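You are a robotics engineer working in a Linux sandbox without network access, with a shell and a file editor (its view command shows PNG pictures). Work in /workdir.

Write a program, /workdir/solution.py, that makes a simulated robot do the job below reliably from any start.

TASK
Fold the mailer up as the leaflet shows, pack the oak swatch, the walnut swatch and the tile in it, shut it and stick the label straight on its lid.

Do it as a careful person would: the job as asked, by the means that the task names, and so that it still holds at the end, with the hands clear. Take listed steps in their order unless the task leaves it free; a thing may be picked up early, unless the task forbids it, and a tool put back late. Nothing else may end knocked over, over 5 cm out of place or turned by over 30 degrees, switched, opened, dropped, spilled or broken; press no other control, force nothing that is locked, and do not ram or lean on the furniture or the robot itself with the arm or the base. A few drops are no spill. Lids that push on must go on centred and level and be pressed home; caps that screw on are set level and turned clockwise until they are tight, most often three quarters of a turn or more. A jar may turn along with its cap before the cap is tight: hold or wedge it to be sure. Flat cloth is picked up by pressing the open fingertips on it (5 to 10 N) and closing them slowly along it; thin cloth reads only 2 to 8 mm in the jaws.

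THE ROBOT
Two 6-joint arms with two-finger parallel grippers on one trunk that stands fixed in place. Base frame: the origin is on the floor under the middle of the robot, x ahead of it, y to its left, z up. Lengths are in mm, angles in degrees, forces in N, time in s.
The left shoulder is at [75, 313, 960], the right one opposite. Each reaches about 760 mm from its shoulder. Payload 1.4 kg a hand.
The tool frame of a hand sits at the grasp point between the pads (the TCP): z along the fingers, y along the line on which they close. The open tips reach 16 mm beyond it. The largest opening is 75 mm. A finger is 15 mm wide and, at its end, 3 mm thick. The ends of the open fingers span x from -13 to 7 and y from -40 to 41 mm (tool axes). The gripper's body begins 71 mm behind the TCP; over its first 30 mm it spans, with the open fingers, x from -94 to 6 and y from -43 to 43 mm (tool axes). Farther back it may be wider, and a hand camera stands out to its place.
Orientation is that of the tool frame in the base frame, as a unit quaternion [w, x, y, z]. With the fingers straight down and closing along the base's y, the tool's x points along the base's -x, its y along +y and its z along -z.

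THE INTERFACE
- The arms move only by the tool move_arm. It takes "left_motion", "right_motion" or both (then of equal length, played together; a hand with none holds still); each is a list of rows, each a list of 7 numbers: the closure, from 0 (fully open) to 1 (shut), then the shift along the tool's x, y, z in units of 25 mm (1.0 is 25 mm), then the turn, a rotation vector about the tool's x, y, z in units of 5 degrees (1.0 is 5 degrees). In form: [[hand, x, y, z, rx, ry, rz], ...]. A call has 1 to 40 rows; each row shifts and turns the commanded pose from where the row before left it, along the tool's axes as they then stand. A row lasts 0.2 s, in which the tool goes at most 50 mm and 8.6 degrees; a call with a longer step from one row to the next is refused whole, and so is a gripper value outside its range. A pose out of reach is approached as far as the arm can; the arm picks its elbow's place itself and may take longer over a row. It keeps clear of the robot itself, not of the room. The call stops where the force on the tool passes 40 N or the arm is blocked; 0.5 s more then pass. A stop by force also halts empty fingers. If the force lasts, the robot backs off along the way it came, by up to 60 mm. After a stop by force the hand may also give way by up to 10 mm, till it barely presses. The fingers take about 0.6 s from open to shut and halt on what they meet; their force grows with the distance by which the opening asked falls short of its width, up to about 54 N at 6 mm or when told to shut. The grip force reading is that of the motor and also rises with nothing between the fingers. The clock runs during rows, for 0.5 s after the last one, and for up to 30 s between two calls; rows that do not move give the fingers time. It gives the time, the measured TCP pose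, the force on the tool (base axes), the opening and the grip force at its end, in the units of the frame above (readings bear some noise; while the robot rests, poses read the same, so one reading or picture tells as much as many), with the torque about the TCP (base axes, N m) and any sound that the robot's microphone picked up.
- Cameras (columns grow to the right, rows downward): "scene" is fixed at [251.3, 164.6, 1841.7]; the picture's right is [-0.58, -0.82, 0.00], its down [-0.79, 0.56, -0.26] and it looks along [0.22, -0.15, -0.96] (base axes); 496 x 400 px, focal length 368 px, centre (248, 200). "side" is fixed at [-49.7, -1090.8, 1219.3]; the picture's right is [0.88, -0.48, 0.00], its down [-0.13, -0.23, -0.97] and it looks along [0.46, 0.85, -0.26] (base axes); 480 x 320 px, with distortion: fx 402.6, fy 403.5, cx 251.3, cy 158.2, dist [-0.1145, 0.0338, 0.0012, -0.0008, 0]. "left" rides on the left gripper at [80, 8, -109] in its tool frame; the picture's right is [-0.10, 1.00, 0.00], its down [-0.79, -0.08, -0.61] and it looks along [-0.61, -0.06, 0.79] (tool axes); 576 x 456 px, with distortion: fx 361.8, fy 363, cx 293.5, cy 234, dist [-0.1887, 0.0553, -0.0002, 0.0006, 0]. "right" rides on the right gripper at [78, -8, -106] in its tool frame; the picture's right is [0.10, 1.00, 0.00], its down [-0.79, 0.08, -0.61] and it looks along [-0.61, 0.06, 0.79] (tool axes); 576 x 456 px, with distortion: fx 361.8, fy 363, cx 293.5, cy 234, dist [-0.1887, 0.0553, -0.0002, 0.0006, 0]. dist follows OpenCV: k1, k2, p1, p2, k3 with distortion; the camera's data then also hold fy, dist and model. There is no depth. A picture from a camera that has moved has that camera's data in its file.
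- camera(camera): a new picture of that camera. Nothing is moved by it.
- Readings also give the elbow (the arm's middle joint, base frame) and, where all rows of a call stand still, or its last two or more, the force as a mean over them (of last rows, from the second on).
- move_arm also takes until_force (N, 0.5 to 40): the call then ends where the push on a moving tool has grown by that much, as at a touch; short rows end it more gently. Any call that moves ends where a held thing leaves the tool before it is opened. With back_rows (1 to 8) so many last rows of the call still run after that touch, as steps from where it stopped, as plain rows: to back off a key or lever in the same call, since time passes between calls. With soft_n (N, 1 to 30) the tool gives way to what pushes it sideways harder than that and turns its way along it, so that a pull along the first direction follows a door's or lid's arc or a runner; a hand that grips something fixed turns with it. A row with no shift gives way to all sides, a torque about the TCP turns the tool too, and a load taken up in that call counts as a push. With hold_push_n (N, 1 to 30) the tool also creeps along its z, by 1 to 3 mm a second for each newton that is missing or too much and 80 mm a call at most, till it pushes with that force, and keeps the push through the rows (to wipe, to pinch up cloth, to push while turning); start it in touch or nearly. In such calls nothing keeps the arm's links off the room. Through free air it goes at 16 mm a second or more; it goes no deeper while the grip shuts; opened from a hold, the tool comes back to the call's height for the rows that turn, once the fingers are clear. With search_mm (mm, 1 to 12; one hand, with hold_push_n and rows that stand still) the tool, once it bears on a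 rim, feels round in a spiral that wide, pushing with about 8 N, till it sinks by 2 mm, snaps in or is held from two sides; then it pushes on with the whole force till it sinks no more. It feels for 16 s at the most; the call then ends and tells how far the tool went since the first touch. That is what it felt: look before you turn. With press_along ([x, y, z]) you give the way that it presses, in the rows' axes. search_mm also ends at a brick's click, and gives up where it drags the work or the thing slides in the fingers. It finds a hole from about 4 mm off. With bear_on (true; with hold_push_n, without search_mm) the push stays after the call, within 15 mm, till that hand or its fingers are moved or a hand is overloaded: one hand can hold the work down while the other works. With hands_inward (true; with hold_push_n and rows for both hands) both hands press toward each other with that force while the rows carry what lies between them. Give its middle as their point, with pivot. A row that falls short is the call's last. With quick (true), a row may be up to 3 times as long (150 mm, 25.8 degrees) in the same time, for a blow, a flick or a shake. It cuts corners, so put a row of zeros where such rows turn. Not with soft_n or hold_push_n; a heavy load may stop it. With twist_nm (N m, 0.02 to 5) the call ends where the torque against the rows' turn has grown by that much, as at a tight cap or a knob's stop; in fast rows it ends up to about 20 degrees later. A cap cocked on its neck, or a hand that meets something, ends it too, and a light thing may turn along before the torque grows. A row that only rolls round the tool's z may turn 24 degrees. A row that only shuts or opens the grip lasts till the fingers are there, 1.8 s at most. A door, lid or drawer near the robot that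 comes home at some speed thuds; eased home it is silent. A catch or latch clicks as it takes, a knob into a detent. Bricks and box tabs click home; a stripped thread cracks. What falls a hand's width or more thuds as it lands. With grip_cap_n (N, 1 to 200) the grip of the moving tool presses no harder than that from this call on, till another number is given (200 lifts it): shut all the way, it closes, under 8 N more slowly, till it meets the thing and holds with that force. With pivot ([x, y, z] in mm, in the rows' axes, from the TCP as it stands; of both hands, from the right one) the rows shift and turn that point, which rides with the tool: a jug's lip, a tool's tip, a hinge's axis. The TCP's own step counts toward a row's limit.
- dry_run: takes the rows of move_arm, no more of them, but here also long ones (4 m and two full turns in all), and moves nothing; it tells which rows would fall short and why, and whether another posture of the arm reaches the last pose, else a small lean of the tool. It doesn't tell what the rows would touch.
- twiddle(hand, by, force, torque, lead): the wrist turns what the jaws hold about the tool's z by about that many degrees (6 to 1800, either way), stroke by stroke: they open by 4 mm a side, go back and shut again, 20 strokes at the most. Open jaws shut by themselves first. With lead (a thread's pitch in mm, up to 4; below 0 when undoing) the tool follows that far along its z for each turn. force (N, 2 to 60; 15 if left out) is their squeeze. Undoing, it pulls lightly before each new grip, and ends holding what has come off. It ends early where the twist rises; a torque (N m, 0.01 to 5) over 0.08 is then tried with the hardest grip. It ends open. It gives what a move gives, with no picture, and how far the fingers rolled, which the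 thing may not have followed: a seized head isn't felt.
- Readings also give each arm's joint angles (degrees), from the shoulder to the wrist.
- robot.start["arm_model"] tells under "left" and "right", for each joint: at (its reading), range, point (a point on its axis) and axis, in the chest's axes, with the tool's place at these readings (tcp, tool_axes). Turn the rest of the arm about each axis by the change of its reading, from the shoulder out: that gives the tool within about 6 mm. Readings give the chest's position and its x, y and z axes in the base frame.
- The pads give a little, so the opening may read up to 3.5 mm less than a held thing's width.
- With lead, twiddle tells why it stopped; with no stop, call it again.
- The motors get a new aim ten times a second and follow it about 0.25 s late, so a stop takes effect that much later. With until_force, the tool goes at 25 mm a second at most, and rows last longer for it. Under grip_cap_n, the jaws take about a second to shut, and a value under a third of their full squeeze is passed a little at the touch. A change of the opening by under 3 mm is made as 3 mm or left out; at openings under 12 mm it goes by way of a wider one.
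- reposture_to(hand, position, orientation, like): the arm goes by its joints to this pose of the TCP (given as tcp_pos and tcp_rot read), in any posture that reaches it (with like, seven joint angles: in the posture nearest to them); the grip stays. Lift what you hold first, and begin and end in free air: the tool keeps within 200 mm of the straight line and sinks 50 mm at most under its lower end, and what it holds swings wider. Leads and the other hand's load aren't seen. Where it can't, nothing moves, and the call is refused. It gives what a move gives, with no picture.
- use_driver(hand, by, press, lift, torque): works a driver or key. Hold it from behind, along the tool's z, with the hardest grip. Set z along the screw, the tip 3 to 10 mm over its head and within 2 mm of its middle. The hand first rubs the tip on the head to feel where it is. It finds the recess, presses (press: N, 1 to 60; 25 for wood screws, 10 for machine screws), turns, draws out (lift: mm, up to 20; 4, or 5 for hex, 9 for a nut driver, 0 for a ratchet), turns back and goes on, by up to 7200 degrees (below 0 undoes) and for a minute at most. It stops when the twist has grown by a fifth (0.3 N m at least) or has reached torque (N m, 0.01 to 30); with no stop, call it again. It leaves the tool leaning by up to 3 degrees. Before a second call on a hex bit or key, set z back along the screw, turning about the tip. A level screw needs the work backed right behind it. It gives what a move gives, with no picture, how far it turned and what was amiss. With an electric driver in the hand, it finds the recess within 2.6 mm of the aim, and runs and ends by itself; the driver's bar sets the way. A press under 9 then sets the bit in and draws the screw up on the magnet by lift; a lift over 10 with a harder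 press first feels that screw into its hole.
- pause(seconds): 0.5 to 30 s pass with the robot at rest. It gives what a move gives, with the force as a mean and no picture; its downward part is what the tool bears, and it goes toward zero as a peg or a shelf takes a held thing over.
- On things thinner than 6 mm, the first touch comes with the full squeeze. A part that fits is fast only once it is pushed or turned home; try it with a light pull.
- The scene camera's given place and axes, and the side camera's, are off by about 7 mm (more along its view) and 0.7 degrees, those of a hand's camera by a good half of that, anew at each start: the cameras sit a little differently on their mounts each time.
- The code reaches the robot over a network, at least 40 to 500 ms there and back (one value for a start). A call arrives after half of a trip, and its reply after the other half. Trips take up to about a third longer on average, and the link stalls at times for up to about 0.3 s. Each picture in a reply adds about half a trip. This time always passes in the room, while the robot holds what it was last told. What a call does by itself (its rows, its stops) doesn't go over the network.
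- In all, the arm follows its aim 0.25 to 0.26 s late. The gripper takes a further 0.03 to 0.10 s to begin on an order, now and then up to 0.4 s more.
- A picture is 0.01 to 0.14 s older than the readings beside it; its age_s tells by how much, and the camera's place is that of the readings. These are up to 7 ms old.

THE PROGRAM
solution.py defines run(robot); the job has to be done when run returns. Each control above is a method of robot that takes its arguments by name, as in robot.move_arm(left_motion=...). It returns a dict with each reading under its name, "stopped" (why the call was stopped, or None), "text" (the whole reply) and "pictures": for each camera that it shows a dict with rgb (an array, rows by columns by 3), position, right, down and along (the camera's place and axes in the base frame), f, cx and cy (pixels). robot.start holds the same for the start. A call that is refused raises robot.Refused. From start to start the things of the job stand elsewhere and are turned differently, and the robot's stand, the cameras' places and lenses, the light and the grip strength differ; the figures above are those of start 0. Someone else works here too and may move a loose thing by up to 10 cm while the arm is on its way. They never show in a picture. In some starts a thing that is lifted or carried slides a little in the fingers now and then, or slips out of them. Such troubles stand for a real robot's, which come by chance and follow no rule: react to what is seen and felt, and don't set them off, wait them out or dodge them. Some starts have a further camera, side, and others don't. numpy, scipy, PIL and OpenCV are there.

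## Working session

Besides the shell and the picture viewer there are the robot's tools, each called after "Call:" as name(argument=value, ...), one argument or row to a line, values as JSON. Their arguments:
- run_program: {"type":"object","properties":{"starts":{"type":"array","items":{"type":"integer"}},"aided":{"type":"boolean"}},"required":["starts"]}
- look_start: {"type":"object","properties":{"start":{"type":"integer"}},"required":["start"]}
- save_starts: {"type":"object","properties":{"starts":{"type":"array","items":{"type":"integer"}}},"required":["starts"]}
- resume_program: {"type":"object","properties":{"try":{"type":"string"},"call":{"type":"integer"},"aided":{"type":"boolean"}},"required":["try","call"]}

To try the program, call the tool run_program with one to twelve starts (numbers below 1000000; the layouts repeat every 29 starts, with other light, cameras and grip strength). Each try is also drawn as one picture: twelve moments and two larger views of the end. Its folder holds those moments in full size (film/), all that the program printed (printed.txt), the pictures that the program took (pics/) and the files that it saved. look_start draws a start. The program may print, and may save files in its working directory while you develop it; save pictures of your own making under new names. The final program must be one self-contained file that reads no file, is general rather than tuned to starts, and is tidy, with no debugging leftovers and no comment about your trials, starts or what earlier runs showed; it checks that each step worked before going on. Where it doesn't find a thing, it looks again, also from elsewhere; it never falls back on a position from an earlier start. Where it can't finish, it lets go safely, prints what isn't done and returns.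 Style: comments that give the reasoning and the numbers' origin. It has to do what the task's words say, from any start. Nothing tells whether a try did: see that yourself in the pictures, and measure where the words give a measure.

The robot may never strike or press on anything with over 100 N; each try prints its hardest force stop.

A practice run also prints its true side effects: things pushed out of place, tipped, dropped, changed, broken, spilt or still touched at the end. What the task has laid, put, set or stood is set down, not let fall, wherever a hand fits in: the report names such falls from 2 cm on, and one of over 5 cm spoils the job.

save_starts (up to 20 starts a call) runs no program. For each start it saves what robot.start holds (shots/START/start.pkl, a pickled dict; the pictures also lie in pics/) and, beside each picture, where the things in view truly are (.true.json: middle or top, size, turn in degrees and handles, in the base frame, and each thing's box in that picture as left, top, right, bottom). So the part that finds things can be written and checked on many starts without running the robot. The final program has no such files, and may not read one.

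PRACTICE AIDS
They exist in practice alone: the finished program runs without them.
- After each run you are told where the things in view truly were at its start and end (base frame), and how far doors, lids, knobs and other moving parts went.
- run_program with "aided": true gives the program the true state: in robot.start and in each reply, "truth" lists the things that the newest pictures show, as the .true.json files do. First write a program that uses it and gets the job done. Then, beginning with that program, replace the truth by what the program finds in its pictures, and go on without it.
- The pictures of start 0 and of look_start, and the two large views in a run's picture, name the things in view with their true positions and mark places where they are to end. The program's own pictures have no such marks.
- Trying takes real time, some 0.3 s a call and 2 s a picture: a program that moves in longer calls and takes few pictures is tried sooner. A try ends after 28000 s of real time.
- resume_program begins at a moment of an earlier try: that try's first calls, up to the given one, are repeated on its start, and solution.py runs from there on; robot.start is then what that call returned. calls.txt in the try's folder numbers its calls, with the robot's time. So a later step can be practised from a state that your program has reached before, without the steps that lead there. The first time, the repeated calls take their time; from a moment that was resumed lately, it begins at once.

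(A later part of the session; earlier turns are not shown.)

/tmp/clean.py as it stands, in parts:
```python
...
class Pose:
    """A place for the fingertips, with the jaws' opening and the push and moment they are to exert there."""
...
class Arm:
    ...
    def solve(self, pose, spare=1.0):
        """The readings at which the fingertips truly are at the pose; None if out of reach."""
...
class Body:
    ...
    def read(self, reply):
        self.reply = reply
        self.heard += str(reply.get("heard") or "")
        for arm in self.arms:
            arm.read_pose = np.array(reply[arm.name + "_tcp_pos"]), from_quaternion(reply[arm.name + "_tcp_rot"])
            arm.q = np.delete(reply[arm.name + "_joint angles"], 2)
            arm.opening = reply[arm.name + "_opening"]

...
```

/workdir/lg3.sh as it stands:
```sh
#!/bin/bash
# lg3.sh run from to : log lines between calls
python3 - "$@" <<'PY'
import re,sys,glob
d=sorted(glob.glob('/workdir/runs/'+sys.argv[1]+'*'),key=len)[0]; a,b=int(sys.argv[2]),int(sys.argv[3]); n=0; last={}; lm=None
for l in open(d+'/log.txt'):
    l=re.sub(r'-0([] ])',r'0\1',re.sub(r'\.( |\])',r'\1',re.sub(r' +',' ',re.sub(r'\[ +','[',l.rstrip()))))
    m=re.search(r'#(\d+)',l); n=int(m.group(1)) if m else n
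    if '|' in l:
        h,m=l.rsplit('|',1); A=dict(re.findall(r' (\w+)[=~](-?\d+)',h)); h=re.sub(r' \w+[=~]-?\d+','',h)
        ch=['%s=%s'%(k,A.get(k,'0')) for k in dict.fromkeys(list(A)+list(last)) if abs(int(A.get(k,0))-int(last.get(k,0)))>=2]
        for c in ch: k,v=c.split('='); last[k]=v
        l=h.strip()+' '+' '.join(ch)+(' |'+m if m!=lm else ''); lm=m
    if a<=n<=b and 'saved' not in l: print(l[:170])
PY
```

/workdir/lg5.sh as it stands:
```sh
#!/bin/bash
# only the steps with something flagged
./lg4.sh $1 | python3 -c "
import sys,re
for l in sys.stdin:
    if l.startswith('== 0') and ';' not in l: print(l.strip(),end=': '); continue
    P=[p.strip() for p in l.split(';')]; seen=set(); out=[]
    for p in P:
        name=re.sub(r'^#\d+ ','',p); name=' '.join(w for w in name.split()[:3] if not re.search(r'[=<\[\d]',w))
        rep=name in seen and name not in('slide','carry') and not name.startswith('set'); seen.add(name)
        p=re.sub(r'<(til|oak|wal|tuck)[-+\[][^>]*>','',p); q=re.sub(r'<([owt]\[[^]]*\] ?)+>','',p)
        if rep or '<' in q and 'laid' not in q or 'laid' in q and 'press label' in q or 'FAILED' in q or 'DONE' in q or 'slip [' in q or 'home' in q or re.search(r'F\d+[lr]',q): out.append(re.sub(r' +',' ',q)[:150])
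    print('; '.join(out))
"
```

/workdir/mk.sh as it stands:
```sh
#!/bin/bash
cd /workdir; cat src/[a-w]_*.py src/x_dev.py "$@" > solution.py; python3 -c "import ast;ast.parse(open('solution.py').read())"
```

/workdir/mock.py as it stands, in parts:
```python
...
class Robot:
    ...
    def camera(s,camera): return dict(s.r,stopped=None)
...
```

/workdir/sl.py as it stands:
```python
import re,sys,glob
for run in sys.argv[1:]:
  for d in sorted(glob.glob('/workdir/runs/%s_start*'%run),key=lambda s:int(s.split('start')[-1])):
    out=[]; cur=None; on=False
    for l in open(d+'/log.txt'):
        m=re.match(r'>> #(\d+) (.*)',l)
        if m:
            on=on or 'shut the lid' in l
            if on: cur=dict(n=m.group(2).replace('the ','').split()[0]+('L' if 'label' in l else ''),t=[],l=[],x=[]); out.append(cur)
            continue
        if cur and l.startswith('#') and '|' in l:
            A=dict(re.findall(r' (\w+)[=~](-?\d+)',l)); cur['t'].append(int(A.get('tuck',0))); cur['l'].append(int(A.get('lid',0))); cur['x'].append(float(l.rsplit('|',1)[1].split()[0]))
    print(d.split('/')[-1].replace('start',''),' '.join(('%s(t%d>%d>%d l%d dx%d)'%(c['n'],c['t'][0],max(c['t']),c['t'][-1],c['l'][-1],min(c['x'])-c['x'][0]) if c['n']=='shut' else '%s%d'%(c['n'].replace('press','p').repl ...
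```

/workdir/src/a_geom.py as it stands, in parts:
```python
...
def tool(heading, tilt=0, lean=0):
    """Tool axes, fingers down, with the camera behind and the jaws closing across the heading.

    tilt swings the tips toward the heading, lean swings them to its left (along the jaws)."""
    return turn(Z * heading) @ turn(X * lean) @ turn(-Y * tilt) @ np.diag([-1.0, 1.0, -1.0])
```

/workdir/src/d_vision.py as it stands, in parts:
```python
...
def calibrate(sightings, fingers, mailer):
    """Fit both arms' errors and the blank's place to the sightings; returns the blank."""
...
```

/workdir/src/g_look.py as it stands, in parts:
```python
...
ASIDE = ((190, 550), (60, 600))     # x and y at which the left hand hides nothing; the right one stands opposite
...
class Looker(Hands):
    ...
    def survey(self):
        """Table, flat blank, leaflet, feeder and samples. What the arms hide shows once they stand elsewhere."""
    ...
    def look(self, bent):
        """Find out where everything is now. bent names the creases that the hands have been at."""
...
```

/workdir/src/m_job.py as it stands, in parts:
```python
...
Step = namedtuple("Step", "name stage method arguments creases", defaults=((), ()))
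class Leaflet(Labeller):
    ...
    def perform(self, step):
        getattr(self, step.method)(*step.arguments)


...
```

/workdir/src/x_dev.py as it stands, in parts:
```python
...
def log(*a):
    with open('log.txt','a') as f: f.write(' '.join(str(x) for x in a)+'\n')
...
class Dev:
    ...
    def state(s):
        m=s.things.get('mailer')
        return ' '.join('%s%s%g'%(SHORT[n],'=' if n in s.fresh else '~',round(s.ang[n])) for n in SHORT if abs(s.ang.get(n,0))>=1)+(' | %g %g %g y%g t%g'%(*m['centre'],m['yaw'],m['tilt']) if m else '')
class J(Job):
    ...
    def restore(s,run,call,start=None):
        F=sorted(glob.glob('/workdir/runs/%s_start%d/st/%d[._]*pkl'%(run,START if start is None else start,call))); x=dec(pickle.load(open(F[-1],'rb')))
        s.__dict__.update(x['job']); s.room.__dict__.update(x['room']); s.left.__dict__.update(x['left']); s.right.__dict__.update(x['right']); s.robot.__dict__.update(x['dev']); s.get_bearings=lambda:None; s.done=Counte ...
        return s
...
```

View /tmp/m.png

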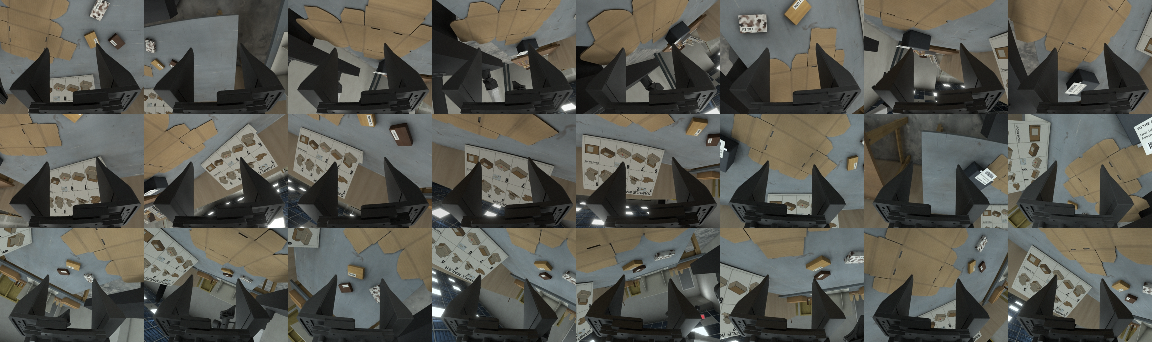

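Call:
run_program(
  starts=[1015,1009,1013],
  aided=true,
)

```text
start 1015: the program ran to its end; ended at 1800 s after 834 calls; force stops 2, the hardest at 40 N; side effects: none; picture: runs/092_start1015/film.png
truly, at the start (base frame, mm): mailer middle [438.0, -2.0, 741.0], turned -88.0 degrees; oak swatch middle [640.0, 194.0, 748.0], turned 129.0 degrees; mailer inside top [442.0, -2.0, 743.0], turned -88.0 degrees; walnut swatch middle [683.0, 360.0, 748.0], turned 10.0 degrees; tile middle [446.0, 298.0, 748.0], turned 61.0 degrees; label middle [642.0, -330.0, 815.0], turned -105.0 degrees; mailer front wall middle [350.0, -5.0, 741.0], turned to -0.0 degrees (shut 90.0, open 0.0); mailer right front ear middle [355.0, -120.0, 741.0], turned to -0.0 degrees (shut 90.0, open 0.0); mailer left front ear middle [348.0, 110.0, 741.0], turned to -0.0 degrees (shut 90.0, open 0.0); mailer right outer wall middle [442.0, -127.0, 741.0], turned to -0.0 degrees (shut 90.0, open 0.0); mailer right wall top middle [443.0, -162.0, 741.0], turned to 0.0 degrees (shut 90.0, open 0.0); mailer right inner wall middle [444.0, -196.0, 741.0], turned to 0.0 degrees (shut 90.0, open 0.0); mailer left outer wall middle [434.0, 123.0, 741.0], turned to -0.0 degrees (shut 90.0, open 0.0); mailer back wall middle [526.0, 0.0, 741.0], turned to -0.0 degrees (shut 90.0, open 0.0); mailer left wall top middle [433.0, 157.0, 741.0], turned to 0.0 degrees (shut 90.0, open 0.0); mailer right back ear middle [528.0, -115.0, 741.0], turned to 0.0 degrees (shut 90.0, open 0.0)
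truly, at the end (base frame, mm): mailer middle [390.0, 19.0, 741.0], turned -86.0 degrees; oak swatch middle [392.0, 68.0, 751.0], turned -176.0 degrees; mailer inside top [394.0, 19.0, 743.0], turned -86.0 degrees; walnut swatch middle [404.0, -27.0, 751.0], turned 9.0 degrees; tile middle [396.0, 20.0, 751.0], turned 8.0 degrees; label middle [389.0, -1.0, 804.0], turned -86.0 degrees; mailer left wall top middle [384.0, 109.0, 804.0], turned to 91.0 degrees (shut 90.0, open 0.0); mailer right wall top middle [397.0, -71.0, 805.0], turned to 86.8 degrees (shut 90.0, open 0.0); mailer left front ear middle [352.0, 106.0, 772.0], turned to 89.5 degrees (shut 90.0, open 0.0); mailer left outer wall middle [384.0, 112.0, 773.0], turned to 89.6 degrees (shut 90.0, open 0.0); mailer left lid wing middle [386.0, 100.0, 779.0], turned to 92.0 degrees (shut 90.0, open 0.0); mailer left inner wall middle [384.0, 105.0, 773.0], turned to 88.4 degrees (shut 90.0, open 0.0); mailer left back ear middle [415.0, 111.0, 771.0], turned to 89.5 degrees (shut 90.0, open 0.0); mailer right front ear middle [365.0, -74.0, 772.0], turned to 89.5 degrees (shut 90.0, open 0.0); mailer right outer wall middle [397.0, -75.0, 773.0], turned to 89.6 degrees (shut 90.0, open 0.0); mailer right lid wing middle [397.0, -62.0, 779.0], turned to 92.0 degrees (shut 90.0, open 0.0)
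truly, parts that move: mailer front wall turns from 90 (shut) to 0 (open) degrees: -0 at the start, -0 to 145.7 on the way, 89.3 at the end; mailer right front ear turns from 90 (shut) to 0 (open) degrees: -0 at the start, -25.6 to 148.3 on the way, 89.5 at the end; mailer left front ear turns from 90 (shut) to 0 (open) degrees: -0 at the start, -25.6 to 148.1 on the way, 89.5 at the end; mailer right outer wall turns from 90 (shut) to 0 (open) degrees: -0 at the start, -6.8 to 90.4 on the way, 89.6 at the end; mailer right wall top turns from 90 (shut) to 0 (open) degrees: 0 at the start, -0.4 to 99.1 on the way, 86.8 at the end; mailer right inner wall turns from 90 (shut) to 0 (open) degrees: 0 at the start, -0.1 to 107.9 on the way, 92.5 at the end; mailer left outer wall turns from 90 (shut) to 0 (open) degrees: -0 at the start, -7.5 to 90.4 on the way, 89.6 at the end; mailer back wall turns from 90 (shut) to 0 (open) degrees: -0 at the start, -0.1 to 143.9 on the way, 91.1 at the end

start 1009: the program ran to its end; ended at 2252 s after 920 calls; force stops 0; side effects: none; picture: runs/092_start1009/film.png
truly, at the start (base frame, mm): mailer middle [458.0, -124.0, 741.0], turned 7.0 degrees; oak swatch middle [354.0, 212.0, 748.0], turned 62.0 degrees; mailer inside top [458.0, -120.0, 743.0], turned 7.0 degrees; walnut swatch middle [540.0, 224.0, 748.0], turned 103.0 degrees; tile middle [404.0, 331.0, 748.0], turned -85.0 degrees; label middle [330.0, -382.0, 815.0], turned -90.0 degrees; label feeder middle [378.0, -382.0, 777.0], turned -90.0 degrees; mailer left lid wing middle [331.0, 35.0, 741.0], turned to 0.0 degrees (shut 90.0, open 0.0); mailer tuck flap middle [425.0, 131.0, 741.0], turned to -0.0 degrees (shut 90.0, open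 0.0); mailer lid middle [436.0, 49.0, 741.0], turned to -0.0 degrees (shut 90.0, open 0.0); mailer left back ear middle [333.0, -53.0, 741.0], turned to 0.0 degrees (shut 90.0, open 0.0); mailer back wall middle [447.0, -37.0, 741.0], turned to -0.0 degrees (shut 90.0, open 0.0); mailer right lid wing middle [540.0, 63.0, 741.0], turned to 0.0 degrees (shut 90.0, open 0.0); mailer left front ear middle [355.0, -225.0, 741.0], turned to -0.0 degrees (shut 90.0, open 0.0); mailer left outer wall middle [334.0, -140.0, 741.0], turned to -0.0 degrees (shut 90.0, open 0.0); mailer left wall top middle [300.0, -145.0, 741.0], turned to -0.0 degrees (shut 90.0, open 0.0)
truly, at the end (base frame, mm): mailer middle [382.0, 23.0, 741.0], turned -86.0 degrees; oak swatch middle [380.0, 74.0, 751.0], turned 3.0 degrees; mailer inside top [386.0, 23.0, 743.0], turned -86.0 degrees; walnut swatch middle [384.0, -21.0, 751.0], turned -177.0 degrees; tile middle [385.0, 25.0, 751.0], turned 3.0 degrees; label middle [379.0, 6.0, 804.0], turned -86.0 degrees; label feeder middle [376.0, -384.0, 777.0], turned -89.0 degrees; mailer left wall top middle [376.0, 113.0, 805.0], turned to 84.3 degrees (shut 90.0, open 0.0); mailer left outer wall middle [376.0, 116.0, 773.0], turned to 89.6 degrees (shut 90.0, open 0.0); mailer left front ear middle [344.0, 110.0, 772.0], turned to 89.5 degrees (shut 90.0, open 0.0); mailer right wall top middle [388.0, -67.0, 805.0], turned to 89.3 degrees (shut 90.0, open 0.0); mailer left lid wing middle [378.0, 104.0, 779.0], turned to 92.5 degrees (shut 90.0, open 0.0); mailer left inner wall middle [376.0, 109.0, 774.0], turned to 95.0 degrees (shut 90.0, open 0.0); mailer left back ear middle [407.0, 115.0, 771.0], turned to 89.5 degrees (shut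 90.0, open 0.0); mailer right front ear middle [356.0, -69.0, 772.0], turned to 89.5 degrees (shut 90.0, open 0.0); mailer right outer wall middle [388.0, -71.0, 773.0], turned to 89.6 degrees (shut 90.0, open 0.0)
truly, parts that move: mailer left lid wing turns from 90 (shut) to 0 (open) degrees: 0 at the start, -1.7 to 155.5 on the way, 92.5 at the end; mailer tuck flap turns from 90 (shut) to 0 (open) degrees: -0 at the start, -0 to 142.5 on the way, 88.4 at the end; mailer lid turns from 90 (shut) to 0 (open) degrees: -0 at the start, -85.8 to 91.4 on the way, 91.2 at the end; mailer left back ear turns from 90 (shut) to 0 (open) degrees: 0 at the start, -27.5 to 148.3 on the way, 89.5 at the end; mailer back wall turns from 90 (shut) to 0 (open) degrees: -0 at the start, -0.1 to 146.4 on the way, 91.1 at the end; mailer right lid wing turns from 90 (shut) to 0 (open) degrees: 0 at the start, -2 to 159.1 on the way, 93.8 at the end; mailer left front ear turns from 90 (shut) to 0 (open) degrees: -0 at the start, -22.3 to 148.9 on the way, 89.5 at the end; mailer left outer wall turns from 90 (shut) to 0 (open) degrees: -0 at the start, -7.4 to 90.4 on the way, 89.6 at the end
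Trying to pack the tile: the tile has been moved.
Trying to pack the tile: the tile slipped out of the fingers.

start 1013: the program crashed; ended at 86 s after 51 calls; force stops 0; side effects: none; picture: runs/092_start1013/film.png
truly, at the start (base frame, mm): mailer middle [389.0, -92.0, 741.0], turned 65.0 degrees; oak swatch middle [415.0, 200.0, 748.0], turned -157.0 degrees; mailer inside top [386.0, -90.0, 743.0], turned 65.0 degrees; walnut swatch middle [430.0, 313.0, 748.0], turned 47.0 degrees; tile middle [291.0, 223.0, 748.0], turned -26.0 degrees; label middle [340.0, -345.0, 815.0], turned -119.0 degrees; mailer back wall middle [309.0, -55.0, 741.0], turned to -0.0 degrees (shut 90.0, open 0.0); mailer left back ear middle [262.0, -160.0, 741.0], turned to 0.0 degrees (shut 90.0, open 0.0); mailer lid middle [231.0, -19.0, 741.0], turned to -0.0 degrees (shut 90.0, open 0.0); mailer left outer wall middle [336.0, -205.0, 741.0], turned to -0.0 degrees (shut 90.0, open 0.0); mailer left lid wing middle [186.0, -114.0, 741.0], turned to 0.0 degrees (shut 90.0, open 0.0); mailer right lid wing middle [275.0, 77.0, 741.0], turned to 0.0 degrees (shut 90.0, open 0.0); mailer right back ear middle [359.0, 49.0, 741.0], turned to 0.0 degrees (shut 90.0, open 0.0); mailer left wall top middle [322.0, -237.0, 741.0], turned to 0.0 degrees (shut 90.0, open 0.0); mailer front wall middle [469.0, -129.0, 741.0], turned to 0.0 degrees (shut 90.0, open 0.0); mailer right outer wall middle [442.0, 21.0, 741.0], turned to -0.0 degrees (shut 90.0, open 0.0)
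truly, at the end (base frame, mm): mailer middle [389.0, -92.0, 741.0], turned 65.0 degrees; oak swatch middle [415.0, 200.0, 748.0], turned -157.0 degrees; mailer inside top [386.0, -90.0, 743.0], turned 65.0 degrees; walnut swatch middle [430.0, 313.0, 748.0], turned 47.0 degrees; tile middle [291.0, 223.0, 748.0], turned -26.0 degrees; label middle [340.0, -345.0, 815.0], turned -119.0 degrees; label feeder middle [382.0, -368.0, 777.0], turned -119.0 degrees; mailer left inner wall middle [307.0, -268.0, 741.0], turned to 0.0 degrees (shut 90.0, open 0.0); mailer left wall top middle [322.0, -237.0, 741.0], turned to 0.0 degrees (shut 90.0, open 0.0); mailer left outer wall middle [336.0, -205.0, 741.0], turned to -0.0 degrees (shut 90.0, open 0.0); mailer left front ear middle [419.0, -233.0, 741.0], turned to -0.0 degrees (shut 90.0, open 0.0); mailer left back ear middle [262.0, -160.0, 741.0], turned to 0.0 degrees (shut 90.0, open 0.0); mailer left lid wing middle [186.0, -114.0, 741.0], turned to 0.0 degrees (shut 90.0, open 0.0); mailer right lid wing middle [275.0, 77.0, 741.0], turned to 0.0 degrees (shut 90.0, open 0.0); mailer front wall middle [469.0, -129.0, 741.0], turned to 0.0 degrees (shut 90.0, open 0.0); mailer back wall middle [309.0, -55.0, 741.0], turned to -0.0 degrees (shut 90.0, open 0.0)
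truly, parts that move: mailer back wall turns from 90 (shut) to 0 (open) degrees: -0 at the start, -0 to -0 on the way, -0 at the end; mailer left back ear turns from 90 (shut) to 0 (open) degrees: 0 at the start, 0 to 0 on the way, 0 at the end; mailer lid turns from 90 (shut) to 0 (open) degrees: -0 at the start, -0 to -0 on the way, -0 at the end; mailer left outer wall turns from 90 (shut) to 0 (open) degrees: -0 at the start, -0 to -0 on the way, -0 at the end; mailer left lid wing turns from 90 (shut) to 0 (open) degrees: 0 at the start, 0 to 0 on the way, 0 at the end; mailer right lid wing turns from 90 (shut) to 0 (open) degrees: 0 at the start, 0 to 0 on the way, 0 at the end; mailer right back ear turns from 90 (shut) to 0 (open) degrees: 0 at the start, 0 to 0 on the way, 0 at the end; mailer left wall top turns from 90 (shut) to 0 (open) degrees: 0 at the start, 0 to 0 on the way, 0 at the end
Traceback (most recent call last):
  File "solution.py", line 3014, in run
    def run(robot): finish(J(robot))
                    ~~~~~~^^^^^^^^^^
  File "solution.py", line 3009, in finish
    try: j.work(); log('== DONE')
         ~~~~~~^^
  File "solution.py", line 2870, in work
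    self.get_bearings()
    ~~~~~~~~~~~~~~~~~^^
  File "solution.py", line 1706, in get_bearings
    self.survey()
    ~~~~~~~~~~~^^
  File "solution.py", line 2976, in survey
    d=s.robot; m=d.things.get('mailer'); Job.survey(s); s.V=[]
                                         ~~~~~~~~~~^^^
  File "solution.py", line 1582, in survey
    self.stand_aside(*place)
    ~~~~~~~~~~~~~~~~^^^^^^^^
  File "solution.py", line 1574, in stand_aside
    tracks[arm] = [(q, FULL_OPENING) for q in self.body.between(arm, arm.joints(*arm.aim), arm.solve(arm.goal))]
                                              ~~~~~~~~~~~~~~~~~^^^^^^^^^^^^^^^^^^^^^^^^^^^^^^^^^^^^^^^^^^^^^^^^
  File "solution.py", line 342, in between
    aims = [q0 + (q1 - q0) * i / count for i in range(count + 1)]
                  ~~~^~~~
TypeError: unsupported operand type(s) for -: 'NoneType' and 'float'
```

```bash
cd /workdir; cat > e46.py <<'E'
def run(robot):
    j=J(robot); fp=finger_pixels
    def logged(light,guesses):
        r=fp(light,guesses); log('fp',None if r is None else np.round((r-guesses).ravel(),1)); return r
    globals()['finger_pixels']=logged
    j.survey(); j.calibrate()
    for a in j.body.arms:
        log(a.name,np.round(a.error,2))
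        for x,y in ASIDE: log(x,y,a.solve(Pose((x,a.side*y,990),tool(0)),spare=-50))
E
./mk.sh e46.py
```

```text
(no output)
```

Call:
resume_program(
  try="092_start1013",
  call=1,
  aided=true,
)

```text
start 1013: the program ran to its end; ended at 87 s after 51 calls; force stops 0; side effects: none; picture: runs/093_start1013/film.png
truly, at the start (base frame, mm): mailer middle [389.0, -92.0, 741.0], turned 65.0 degrees; oak swatch middle [415.0, 200.0, 748.0], turned -157.0 degrees; mailer inside top [386.0, -90.0, 743.0], turned 65.0 degrees; walnut swatch middle [430.0, 313.0, 748.0], turned 47.0 degrees; tile middle [291.0, 223.0, 748.0], turned -26.0 degrees; label middle [340.0, -345.0, 815.0], turned -119.0 degrees; mailer back wall middle [309.0, -55.0, 741.0], turned to -0.0 degrees (shut 90.0, open 0.0); mailer left back ear middle [262.0, -160.0, 741.0], turned to 0.0 degrees (shut 90.0, open 0.0); mailer lid middle [231.0, -19.0, 741.0], turned to -0.0 degrees (shut 90.0, open 0.0); mailer left outer wall middle [336.0, -205.0, 741.0], turned to -0.0 degrees (shut 90.0, open 0.0); mailer left lid wing middle [186.0, -114.0, 741.0], turned to 0.0 degrees (shut 90.0, open 0.0); mailer right lid wing middle [275.0, 77.0, 741.0], turned to 0.0 degrees (shut 90.0, open 0.0); mailer right back ear middle [359.0, 49.0, 741.0], turned to 0.0 degrees (shut 90.0, open 0.0); mailer left wall top middle [322.0, -237.0, 741.0], turned to 0.0 degrees (shut 90.0, open 0.0); mailer front wall middle [469.0, -129.0, 741.0], turned to 0.0 degrees (shut 90.0, open 0.0); mailer right outer wall middle [442.0, 21.0, 741.0], turned to -0.0 degrees (shut 90.0, open 0.0)
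truly, at the end (base frame, mm): mailer middle [389.0, -92.0, 741.0], turned 65.0 degrees; oak swatch middle [415.0, 200.0, 748.0], turned -157.0 degrees; mailer inside top [386.0, -90.0, 743.0], turned 65.0 degrees; walnut swatch middle [430.0, 313.0, 748.0], turned 47.0 degrees; tile middle [291.0, 223.0, 748.0], turned -26.0 degrees; label middle [340.0, -345.0, 815.0], turned -119.0 degrees; label feeder middle [382.0, -368.0, 777.0], turned -119.0 degrees; mailer left inner wall middle [307.0, -268.0, 741.0], turned to 0.0 degrees (shut 90.0, open 0.0); mailer left wall top middle [322.0, -237.0, 741.0], turned to 0.0 degrees (shut 90.0, open 0.0); mailer left outer wall middle [336.0, -205.0, 741.0], turned to -0.0 degrees (shut 90.0, open 0.0); mailer left front ear middle [419.0, -233.0, 741.0], turned to -0.0 degrees (shut 90.0, open 0.0); mailer left back ear middle [262.0, -160.0, 741.0], turned to 0.0 degrees (shut 90.0, open 0.0); mailer left lid wing middle [186.0, -114.0, 741.0], turned to 0.0 degrees (shut 90.0, open 0.0); mailer right lid wing middle [275.0, 77.0, 741.0], turned to 0.0 degrees (shut 90.0, open 0.0); mailer front wall middle [469.0, -129.0, 741.0], turned to 0.0 degrees (shut 90.0, open 0.0); mailer back wall middle [309.0, -55.0, 741.0], turned to -0.0 degrees (shut 90.0, open 0.0)
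truly, parts that move: mailer back wall turns from 90 (shut) to 0 (open) degrees: -0 at the start, -0 to -0 on the way, -0 at the end; mailer left back ear turns from 90 (shut) to 0 (open) degrees: 0 at the start, 0 to 0 on the way, 0 at the end; mailer lid turns from 90 (shut) to 0 (open) degrees: -0 at the start, -0 to -0 on the way, -0 at the end; mailer left outer wall turns from 90 (shut) to 0 (open) degrees: -0 at the start, -0 to -0 on the way, -0 at the end; mailer left lid wing turns from 90 (shut) to 0 (open) degrees: 0 at the start, 0 to 0 on the way, 0 at the end; mailer right lid wing turns from 90 (shut) to 0 (open) degrees: 0 at the start, 0 to 0 on the way, 0 at the end; mailer right back ear turns from 90 (shut) to 0 (open) degrees: 0 at the start, 0 to 0 on the way, 0 at the end; mailer left wall top turns from 90 (shut) to 0 (open) degrees: 0 at the start, 0 to 0 on the way, 0 at the end
```

```bash
cd /workdir; grep -v '^#' runs/093_start1013/log.txt | tr '\n' ';' | sed 's/  */ /g'; echo; python3 sl.py 092; ./lg5.sh 092 | cut -c1-500
```

```text
fp [ -8.6 -10.9 0.5 -12.5];fp [-22.2 -11.5 1.6 -6.1];fp None;fp [ -9.3 -9.8 -2. -11.4];fp None;fp [ 20.4 -29.9 -1.3 -9. ];fp [-10.5 -7.7 -4. -9.1];fp [-10.5 -9.6 -3.5 -11.1];fp [ -9.8 -11. -2.5 -12.7];fp None;fp [-13.5 -9.3 -4.8 -11. ];fp None;fp [ -4.5 4.7 -24.2 -19.2];fp [-3.3 3.5 -8.5 4.1];fp [-3.6 3.9 -9. 3.7];fp [ -5. 5.1 -30.1 -3.9];fp [-4. 2.9 -9.2 2.8];fp [-28.5 -7.5 -9.5 3.2];fp [ -7.4 0.9 -12.2 1.2];fp [ -5.4 3.5 -10.4 3.7];fp [ -9.1 3.5 -13.3 3.4];fp [-9. 0.5 27.1 -9.6];left [-0.2 0.4 0.1 -1.8 -0.1 0.7 0. 0.1 0. 0.6 0.7 -0. 0. -0.7 -0.1 3.8 1.9 3.5 -0.1 -0.1 0.1 -7.1 0.9 3.2];190 550 [-54.7 6.4 91.3 83.7 90.7 -55.5];60 600 [-81.4 5.9 91.5 83.7 90.8 -82.2];right [ 0.1 -0.4 0.7 -5. -0.5 0.7 -0. 0.1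 0.1 0.4 0.8 0. 0.1 -1. 0.1 -4. -1.8 4.5 0.2 -0.1 -0.1 4.1 2.9 -2.8];190 550 [-53.5 8.3 89.1 87.2 91.3 -54.1];60 600 [-79.9 6.9 90.1 87.1 91.5 -80.4];
092_1009 shut(t81>142>89 l91 dx-13) y91 pL91
== 092_start1009: #581 pack tile <trouble #583 tile has been moved> <search ['tile']>; #601 pack tile <#611 heard thud> <trouble #616 tile slipped out of fingers> <search ['tile']>; #634 pack tile ; == slip [1.6 -1.1 0 ] 0.1 <laid[17 -3]0.8>; #874 press label on <laid[17 -4]0.8>; == DONE
== 092_start1013: 


== 092_start1015: #132 slide F139l F141l off[25, 8, -3]; == slip [-0.3 -1.8 0 ] 1.1 tuck=85 <laid[20 -1]-0.4>; #788 press label on <laid[20 -1]-0.4>; == DONE
Traceback (most recent call last):
  File "/workdir/sl.py", line 5, in <module>
    for l in open(d+'/log.txt'):
             ~~~~^^^^^^^^^^^^^^
FileNotFoundError: [Errno 2] No such file or directory: '/workdir/runs/092_start1013/log.txt'
Traceback (most recent call last):
  File "<stdin>", line 3, in <module>
FileNotFoundError: [Errno 2] No such file or directory: '/workdir/runs/092_start1013/log.txt'
```

```bash
cd /workdir; grep -n ">> .*shut the lid" runs/092_start1015/log.txt; sed -i 's/sorted(glob.glob(\(.\)\/workdir\/runs\/%s_start\*.%run)/sorted([p[:-8] for p in glob.glob("\/workdir\/runs\/%s_start*\/log.txt"%run)]/' sl.py; python3 sl.py 092; N=$(grep -o ">> #[0-9]* shut the lid" runs/092_start1015/log.txt | grep -o "[0-9]\+"); cat > e47.py <<E
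def run(robot):
    j=J(robot).restore('092',$N); j.body.read(robot.start); j.robot.n=756
    for a in j.body.arms:
        log(a.name,a.aim[0]-a.read_pose[0])
    j.look(["lid","tuck"])
    j.perform(Step("shut the lid", "lid", "shut_lid", (), ["lid", "tuck"]))
E
./mk.sh e47.py; ./lg3.sh 092_start1015 $N $((N+20)) | cut -c1-130
```

```text
401:>> #727 shut the lid
092_1009 shut(t81>142>89 l91 dx-13) y91 pL91
092_1015 shut(t81>129>88 l91 dx-2) y91 pL91
>> #727 shut the lid
#729 settled l [-12 38 206] e[-4 -1 0] F[-1 -2 -1] o75 Rt=87 Ri=92 Li=88 | 391 17 741 y-87 t0
#730 approach l [-9 40 162] e[-1 1 1] F[0 0 -1] o75 
#730 settled l [-9 40 162] e[-1 1 1] F[0 0 -1] o75 
#731 shut_lid l [-8 -35 125] e[0 3 4] F[-1 3 2] o75 lid=42
#732 settled l [-8 -37 120] e[1 1 0] F[0 1 3] o75 lid=46
#733 shut_lid l [-8 -27 116] e[1 -2 -3] F[-2 -4 0] o49 lid=49 tuck=88 | 389 17 742 y-86 t0
#734 shut_lid l [-8 -24 107] e[1 -9 -7] F[0 -1 1] o25 lid=56 tuck=129 | 390 17 741 y-86 t0
!! #735 stopped stopped in row 1 (left hand): the held thing left the tool; the commanded pose is now the measured one
#736 carry_on l [-6 -33 81] e[2 -5 -5] F[0 -1 3] o24 r [268 -80 237] e[0 0 -1] F[1 1 1] o75 lid=74 tuck=126 | 392 17 741 y-86 t0
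#736 shut_lid l [-6 -33 81] e[2 -5 -5] F[0 -1 3] o24 
#737 shut_lid l [-9 -49 82] e[0 -1 -5] F[-1 1 1] o62 lid=76 tuck=100 | 391 18 741 y-86 t0
#738 shut_lid l [-8 -55 67] e[1 3 -1] F[1 0 4] o75 lid=89 tuck=90
#739 shut_lid l [-9 -54 66] e[-1 3 -2] F[1 0 11] o75 lid=91 tuck=88
#741 lift_off l [-11 -55 132] e[-1 -1 -5] F[-3 -5 -2] o75 
look shut_lid lid=93 tuck=84 Rt=90 Ri=90 Rw=90 Li=90 Lw=90 | 395 13 0 y274 off [-1 -2] 1.5
```

Call:
resume_program(
  try="091_start1015",
  call=756,
  aided=true,
)

```text
start 1015: the program ran to its end; ended at 1693 s after 26 calls; force stops 1, the hardest at 40 N; side effects: none; picture: runs/094_start1015/film.png
truly, at the start (base frame, mm): mailer middle [438.0, -2.0, 741.0], turned -88.0 degrees; oak swatch middle [640.0, 194.0, 748.0], turned 129.0 degrees; mailer inside top [442.0, -2.0, 743.0], turned -88.0 degrees; walnut swatch middle [683.0, 360.0, 748.0], turned 10.0 degrees; tile middle [446.0, 298.0, 748.0], turned 61.0 degrees; label middle [642.0, -330.0, 815.0], turned -105.0 degrees; mailer front wall middle [350.0, -5.0, 741.0], turned to -0.0 degrees (shut 90.0, open 0.0); mailer right front ear middle [355.0, -120.0, 741.0], turned to -0.0 degrees (shut 90.0, open 0.0); mailer left front ear middle [348.0, 110.0, 741.0], turned to -0.0 degrees (shut 90.0, open 0.0); mailer right outer wall middle [442.0, -127.0, 741.0], turned to -0.0 degrees (shut 90.0, open 0.0); mailer right wall top middle [443.0, -162.0, 741.0], turned to 0.0 degrees (shut 90.0, open 0.0); mailer right inner wall middle [444.0, -196.0, 741.0], turned to 0.0 degrees (shut 90.0, open 0.0); mailer left outer wall middle [434.0, 123.0, 741.0], turned to -0.0 degrees (shut 90.0, open 0.0); mailer back wall middle [526.0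, 0.0, 741.0], turned to -0.0 degrees (shut 90.0, open 0.0); mailer left wall top middle [433.0, 157.0, 741.0], turned to 0.0 degrees (shut 90.0, open 0.0); mailer right back ear middle [528.0, -115.0, 741.0], turned to 0.0 degrees (shut 90.0, open 0.0)
truly, at the end (base frame, mm): mailer middle [387.0, 11.0, 741.0], turned -81.0 degrees; oak swatch middle [386.0, 63.0, 751.0], turned -174.0 degrees; mailer inside top [391.0, 12.0, 743.0], turned -81.0 degrees; walnut swatch middle [407.0, -33.0, 751.0], turned 11.0 degrees; tile middle [397.0, 13.0, 751.0], turned 11.0 degrees; label middle [642.0, -330.0, 815.0], turned -105.0 degrees; mailer lid middle [387.0, 11.0, 802.0], turned to 91.2 degrees (shut 90.0, open 0.0); mailer front wall middle [331.0, 2.0, 773.0], turned to 89.2 degrees (shut 90.0, open 0.0); mailer tuck flap middle [334.0, 3.0, 772.0], turned to 88.4 degrees (shut 90.0, open 0.0); mailer left wall top middle [373.0, 100.0, 805.0], turned to 82.5 degrees (shut 90.0, open 0.0); mailer left lid wing middle [375.0, 91.0, 779.0], turned to 93.6 degrees (shut 90.0, open 0.0); mailer left front ear middle [341.0, 95.0, 772.0], turned to 89.5 degrees (shut 90.0, open 0.0); mailer left inner wall middle [373.0, 97.0, 774.0], turned to 96.8 degrees (shut 90.0, open 0.0); mailer right wall top middle [402.0, -78.0, 804.0], turned to 91.2 degrees (shut 90.0, open 0.0); mailer left outer wall middle [372.0, 104.0, 773.0], turned to 89.6 degrees (shut 90.0, open 0.0); mailer right lid wing middle [401.0, -69.0, 779.0], turned to 90.5 degrees (shut 90.0, open 0.0)
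truly, parts that move: mailer front wall turns from 90 (shut) to 0 (open) degrees: -0 at the start, -0 to 146 on the way, 89.2 at the end; mailer right front ear turns from 90 (shut) to 0 (open) degrees: -0 at the start, -26.6 to 147.9 on the way, 89.5 at the end; mailer left front ear turns from 90 (shut) to 0 (open) degrees: -0 at the start, -26.6 to 149.2 on the way, 89.5 at the end; mailer right outer wall turns from 90 (shut) to 0 (open) degrees: -0 at the start, -8.8 to 90.4 on the way, 89.6 at the end; mailer right wall top turns from 90 (shut) to 0 (open) degrees: 0 at the start, -0.4 to 99.3 on the way, 91.2 at the end; mailer right inner wall turns from 90 (shut) to 0 (open) degrees: 0 at the start, 0 to 107.9 on the way, 88.1 at the end; mailer left outer wall turns from 90 (shut) to 0 (open) degrees: -0 at the start, -9.5 to 90.4 on the way, 89.6 at the end; mailer back wall turns from 90 (shut) to 0 (open) degrees: -0 at the start, -0.1 to 145.9 on the way, 91.2 at the end
```

```bash
cd /workdir; ./lg3.sh 094_start1015 0 900 | cut -c1-150
```

```text
left [-2.7 -0.4 -1.2]
right [-1.3 0.9 1 ]
look fold_tuck F=90 B=90 lid=-4 tuck=80 RFe=90 RBe=90 Ro=90 Rt=90 Ri=90 Rw=91 LFe=90 LBe=90 Lo=90 Lt=90 Li=90 Lw=94 | 392 6 0 y277 off [5.3 -6.1] 4.8
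>> #767 shut the lid
#769 settled l [-8 34 205] e[1 -2 -2] F[0 -1 0] o75 Lt=82 Ri=88 Li=97 | 386 11 741 y-83 t0
#770 approach l [-7 37 163] e[2 0 1] F[0 0 1] o75 
#770 settled l [-7 37 163] e[2 0 1] F[0 0 1] o75 
#771 shut_lid l [-7 -37 125] e[1 2 5] F[-1 0 2] o75 lid=36 | 375 10 741 y-83 t0
#773 settled l [-8 -37 118] e[0 1 -2] F[1 1 3] o75 lid=41 tuck=83
#774 shut_lid l [-9 -30 115] e[-1 -5 -4] F[4 3 2] o49 lid=47 tuck=99 | 374 9 741 y-83 t0
#775 shut_lid l [-9 -24 106] e[-1 -9 -8] F[-1 -1 2] o28 lid=54 tuck=133 | 379 11 741 y-84 t0
!! #776 stopped stopped in row 1 (left hand): the held thing left the tool; the commanded pose is now the measured one
#777 carry_on l [-6 -24 81] e[2 3 -4] F[0 -1 4] o25 r [256 -95 238] e[0 0 0] F[1 0 0] o75 lid=72 tuck=136 | 389 10 741 y-81 t0
#777 shut_lid l [-6 -24 81] e[2 3 -4] F[0 -1 4] o25 
#778 shut_lid l [-9 -38 78] e[-1 10 -9] F[0 0 2] o62 lid=78 tuck=100 | 387 11 741 y-81 t0
#779 shut_lid l [-8 -44 64] e[1 14 -4] F[-1 0 6] o75 lid=91 tuck=88
#780 shut_lid l [-7 -42 66] e[1 15 -3] F[-1 0 14] o75 
#782 lift_off l [-10 -43 130] e[-2 0 -5] F[0 -1 -2] o75 
```

```bash
cd /workdir; cat > e48.py <<'E'
def run(robot):
    d=Dev(robot); log('start',d.state(),robot.start.get('stopped'),robot.start['left_tcp_pos'],robot.start['left_opening'],robot.start['left_ft_force'])
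    for cam in ('scene','right'):
        r=d.camera(camera=cam); log(d.state()); cv2.imwrite('my_%s.png'%cam,np.asarray(r['pictures'][cam]['rgb'])[...,::-1])
E
./mk.sh e48.py; grep "== cal" runs/092_start1015/log.txt
```

```text
== cal [444  -8 742] y272 edge 350
== calls 834 cpu 297
```

Call:
resume_program(
  try="091_start1015",
  call=765,
  aided=true,
)

```text
start 1015: the program ran to its end; ended at 1660 s after 2 calls; force stops 0; side effects: fs box lid is still touched; fs box flap is still touched; picture: runs/095_start1015/film.png
truly, at the start (base frame, mm): mailer middle [438.0, -2.0, 741.0], turned -88.0 degrees; oak swatch middle [640.0, 194.0, 748.0], turned 129.0 degrees; mailer inside top [442.0, -2.0, 743.0], turned -88.0 degrees; walnut swatch middle [683.0, 360.0, 748.0], turned 10.0 degrees; tile middle [446.0, 298.0, 748.0], turned 61.0 degrees; label middle [642.0, -330.0, 815.0], turned -105.0 degrees; mailer front wall middle [350.0, -5.0, 741.0], turned to -0.0 degrees (shut 90.0, open 0.0); mailer right front ear middle [355.0, -120.0, 741.0], turned to -0.0 degrees (shut 90.0, open 0.0); mailer left front ear middle [348.0, 110.0, 741.0], turned to -0.0 degrees (shut 90.0, open 0.0); mailer right outer wall middle [442.0, -127.0, 741.0], turned to -0.0 degrees (shut 90.0, open 0.0); mailer right wall top middle [443.0, -162.0, 741.0], turned to 0.0 degrees (shut 90.0, open 0.0); mailer right inner wall middle [444.0, -196.0, 741.0], turned to 0.0 degrees (shut 90.0, open 0.0); mailer left outer wall middle [434.0, 123.0, 741.0], turned to -0.0 degrees (shut 90.0, open 0.0); mailer back wall middle [526.0, 0.0, 741.0], turned to -0.0 degrees (shut 90.0, open 0.0); mailer left wall top middle [433.0, 157.0, 741.0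], turned to 0.0 degrees (shut 90.0, open 0.0); mailer right back ear middle [528.0, -115.0, 741.0], turned to 0.0 degrees (shut 90.0, open 0.0)
truly, at the end (base frame, mm): mailer middle [345.0, -8.0, 741.0], turned -77.0 degrees; oak swatch middle [347.0, 44.0, 751.0], turned -170.0 degrees; mailer inside top [349.0, -7.0, 743.0], turned -77.0 degrees; walnut swatch middle [374.0, -50.0, 751.0], turned 16.0 degrees; tile middle [360.0, -5.0, 751.0], turned 15.0 degrees; label middle [642.0, -330.0, 815.0], turned -105.0 degrees; mailer tuck flap middle [364.0, -3.0, 891.0], turned to 129.8 degrees (shut 90.0, open 0.0); mailer lid middle [390.0, 3.0, 859.0], turned to 8.2 degrees (shut 90.0, open 0.0); mailer left lid wing middle [350.0, 76.0, 855.0], turned to 93.6 degrees (shut 90.0, open 0.0); mailer left wall top middle [325.0, 80.0, 805.0], turned to 82.5 degrees (shut 90.0, open 0.0); mailer right lid wing middle [387.0, -82.0, 855.0], turned to 90.5 degrees (shut 90.0, open 0.0); mailer back wall middle [400.0, 5.0, 773.0], turned to 91.1 degrees (shut 90.0, open 0.0); mailer left inner wall middle [325.0, 76.0, 774.0], turned to 96.8 degrees (shut 90.0, open 0.0); mailer left outer wall middle [324.0, 83.0, 773.0], turned to 89.6 degrees (shut 90.0, open 0.0); mailer front wall middle [290.0, -21.0, 773.0], turned to 90.2 degrees (shut 90.0, open 0.0); mailer right wall top middle [366.0, -95.0, 804.0], turned to 91.3 degrees (shut 90.0, open 0.0)
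truly, parts that move: mailer front wall turns from 90 (shut) to 0 (open) degrees: -0 at the start, -0 to 90.2 on the way, 90.2 at the end; mailer right front ear turns from 90 (shut) to 0 (open) degrees: -0 at the start, -0 to 89.5 on the way, 89.5 at the end; mailer left front ear turns from 90 (shut) to 0 (open) degrees: -0 at the start, -0 to -0 on the way, -0 at the end; mailer right outer wall turns from 90 (shut) to 0 (open) degrees: -0 at the start, -0 to 89.6 on the way, 89.6 at the end; mailer right wall top turns from 90 (shut) to 0 (open) degrees: 0 at the start, 0 to 91.3 on the way, 91.3 at the end; mailer right inner wall turns from 90 (shut) to 0 (open) degrees: 0 at the start, 0 to 88.1 on the way, 88.1 at the end; mailer left outer wall turns from 90 (shut) to 0 (open) degrees: -0 at the start, -0 to 89.6 on the way, 89.6 at the end; mailer back wall turns from 90 (shut) to 0 (open) degrees: -0 at the start, -0 to 91.2 on the way, 91.1 at the end
```

```bash
cd /workdir; cat runs/095_start1015/log.txt | cut -c1-260; ls runs/095_start1015
```

```text
start F=90 B=91 Lo=90 Rt=91 Lt=82 Li=97 lid=8 tuck=130 Rw=90 Lw=94 | 345 -8 741 y-77 t0 stopped in row 6 (left hand): the held thing left the tool; the commanded pose is now the measured one [370.4, 21.0, 870.1] 49.2 [-0.6, -0.6, 0.1]
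F=90 B=91 Lo=90 Rt=91 Lt=82 Li=97 lid=8 tuck=130 Rw=90 Lw=94 | 345 -8 741 y-77 t0
F=90 B=91 Lo=90 Rt=91 Lt=82 Li=97 lid=8 tuck=130 Rw=90 Lw=94 | 345 -8 741 y-77 t0
calls.txt
film
film.png
log.txt
my_right.png
my_scene.png
pics
printed.txt
solution.py
```

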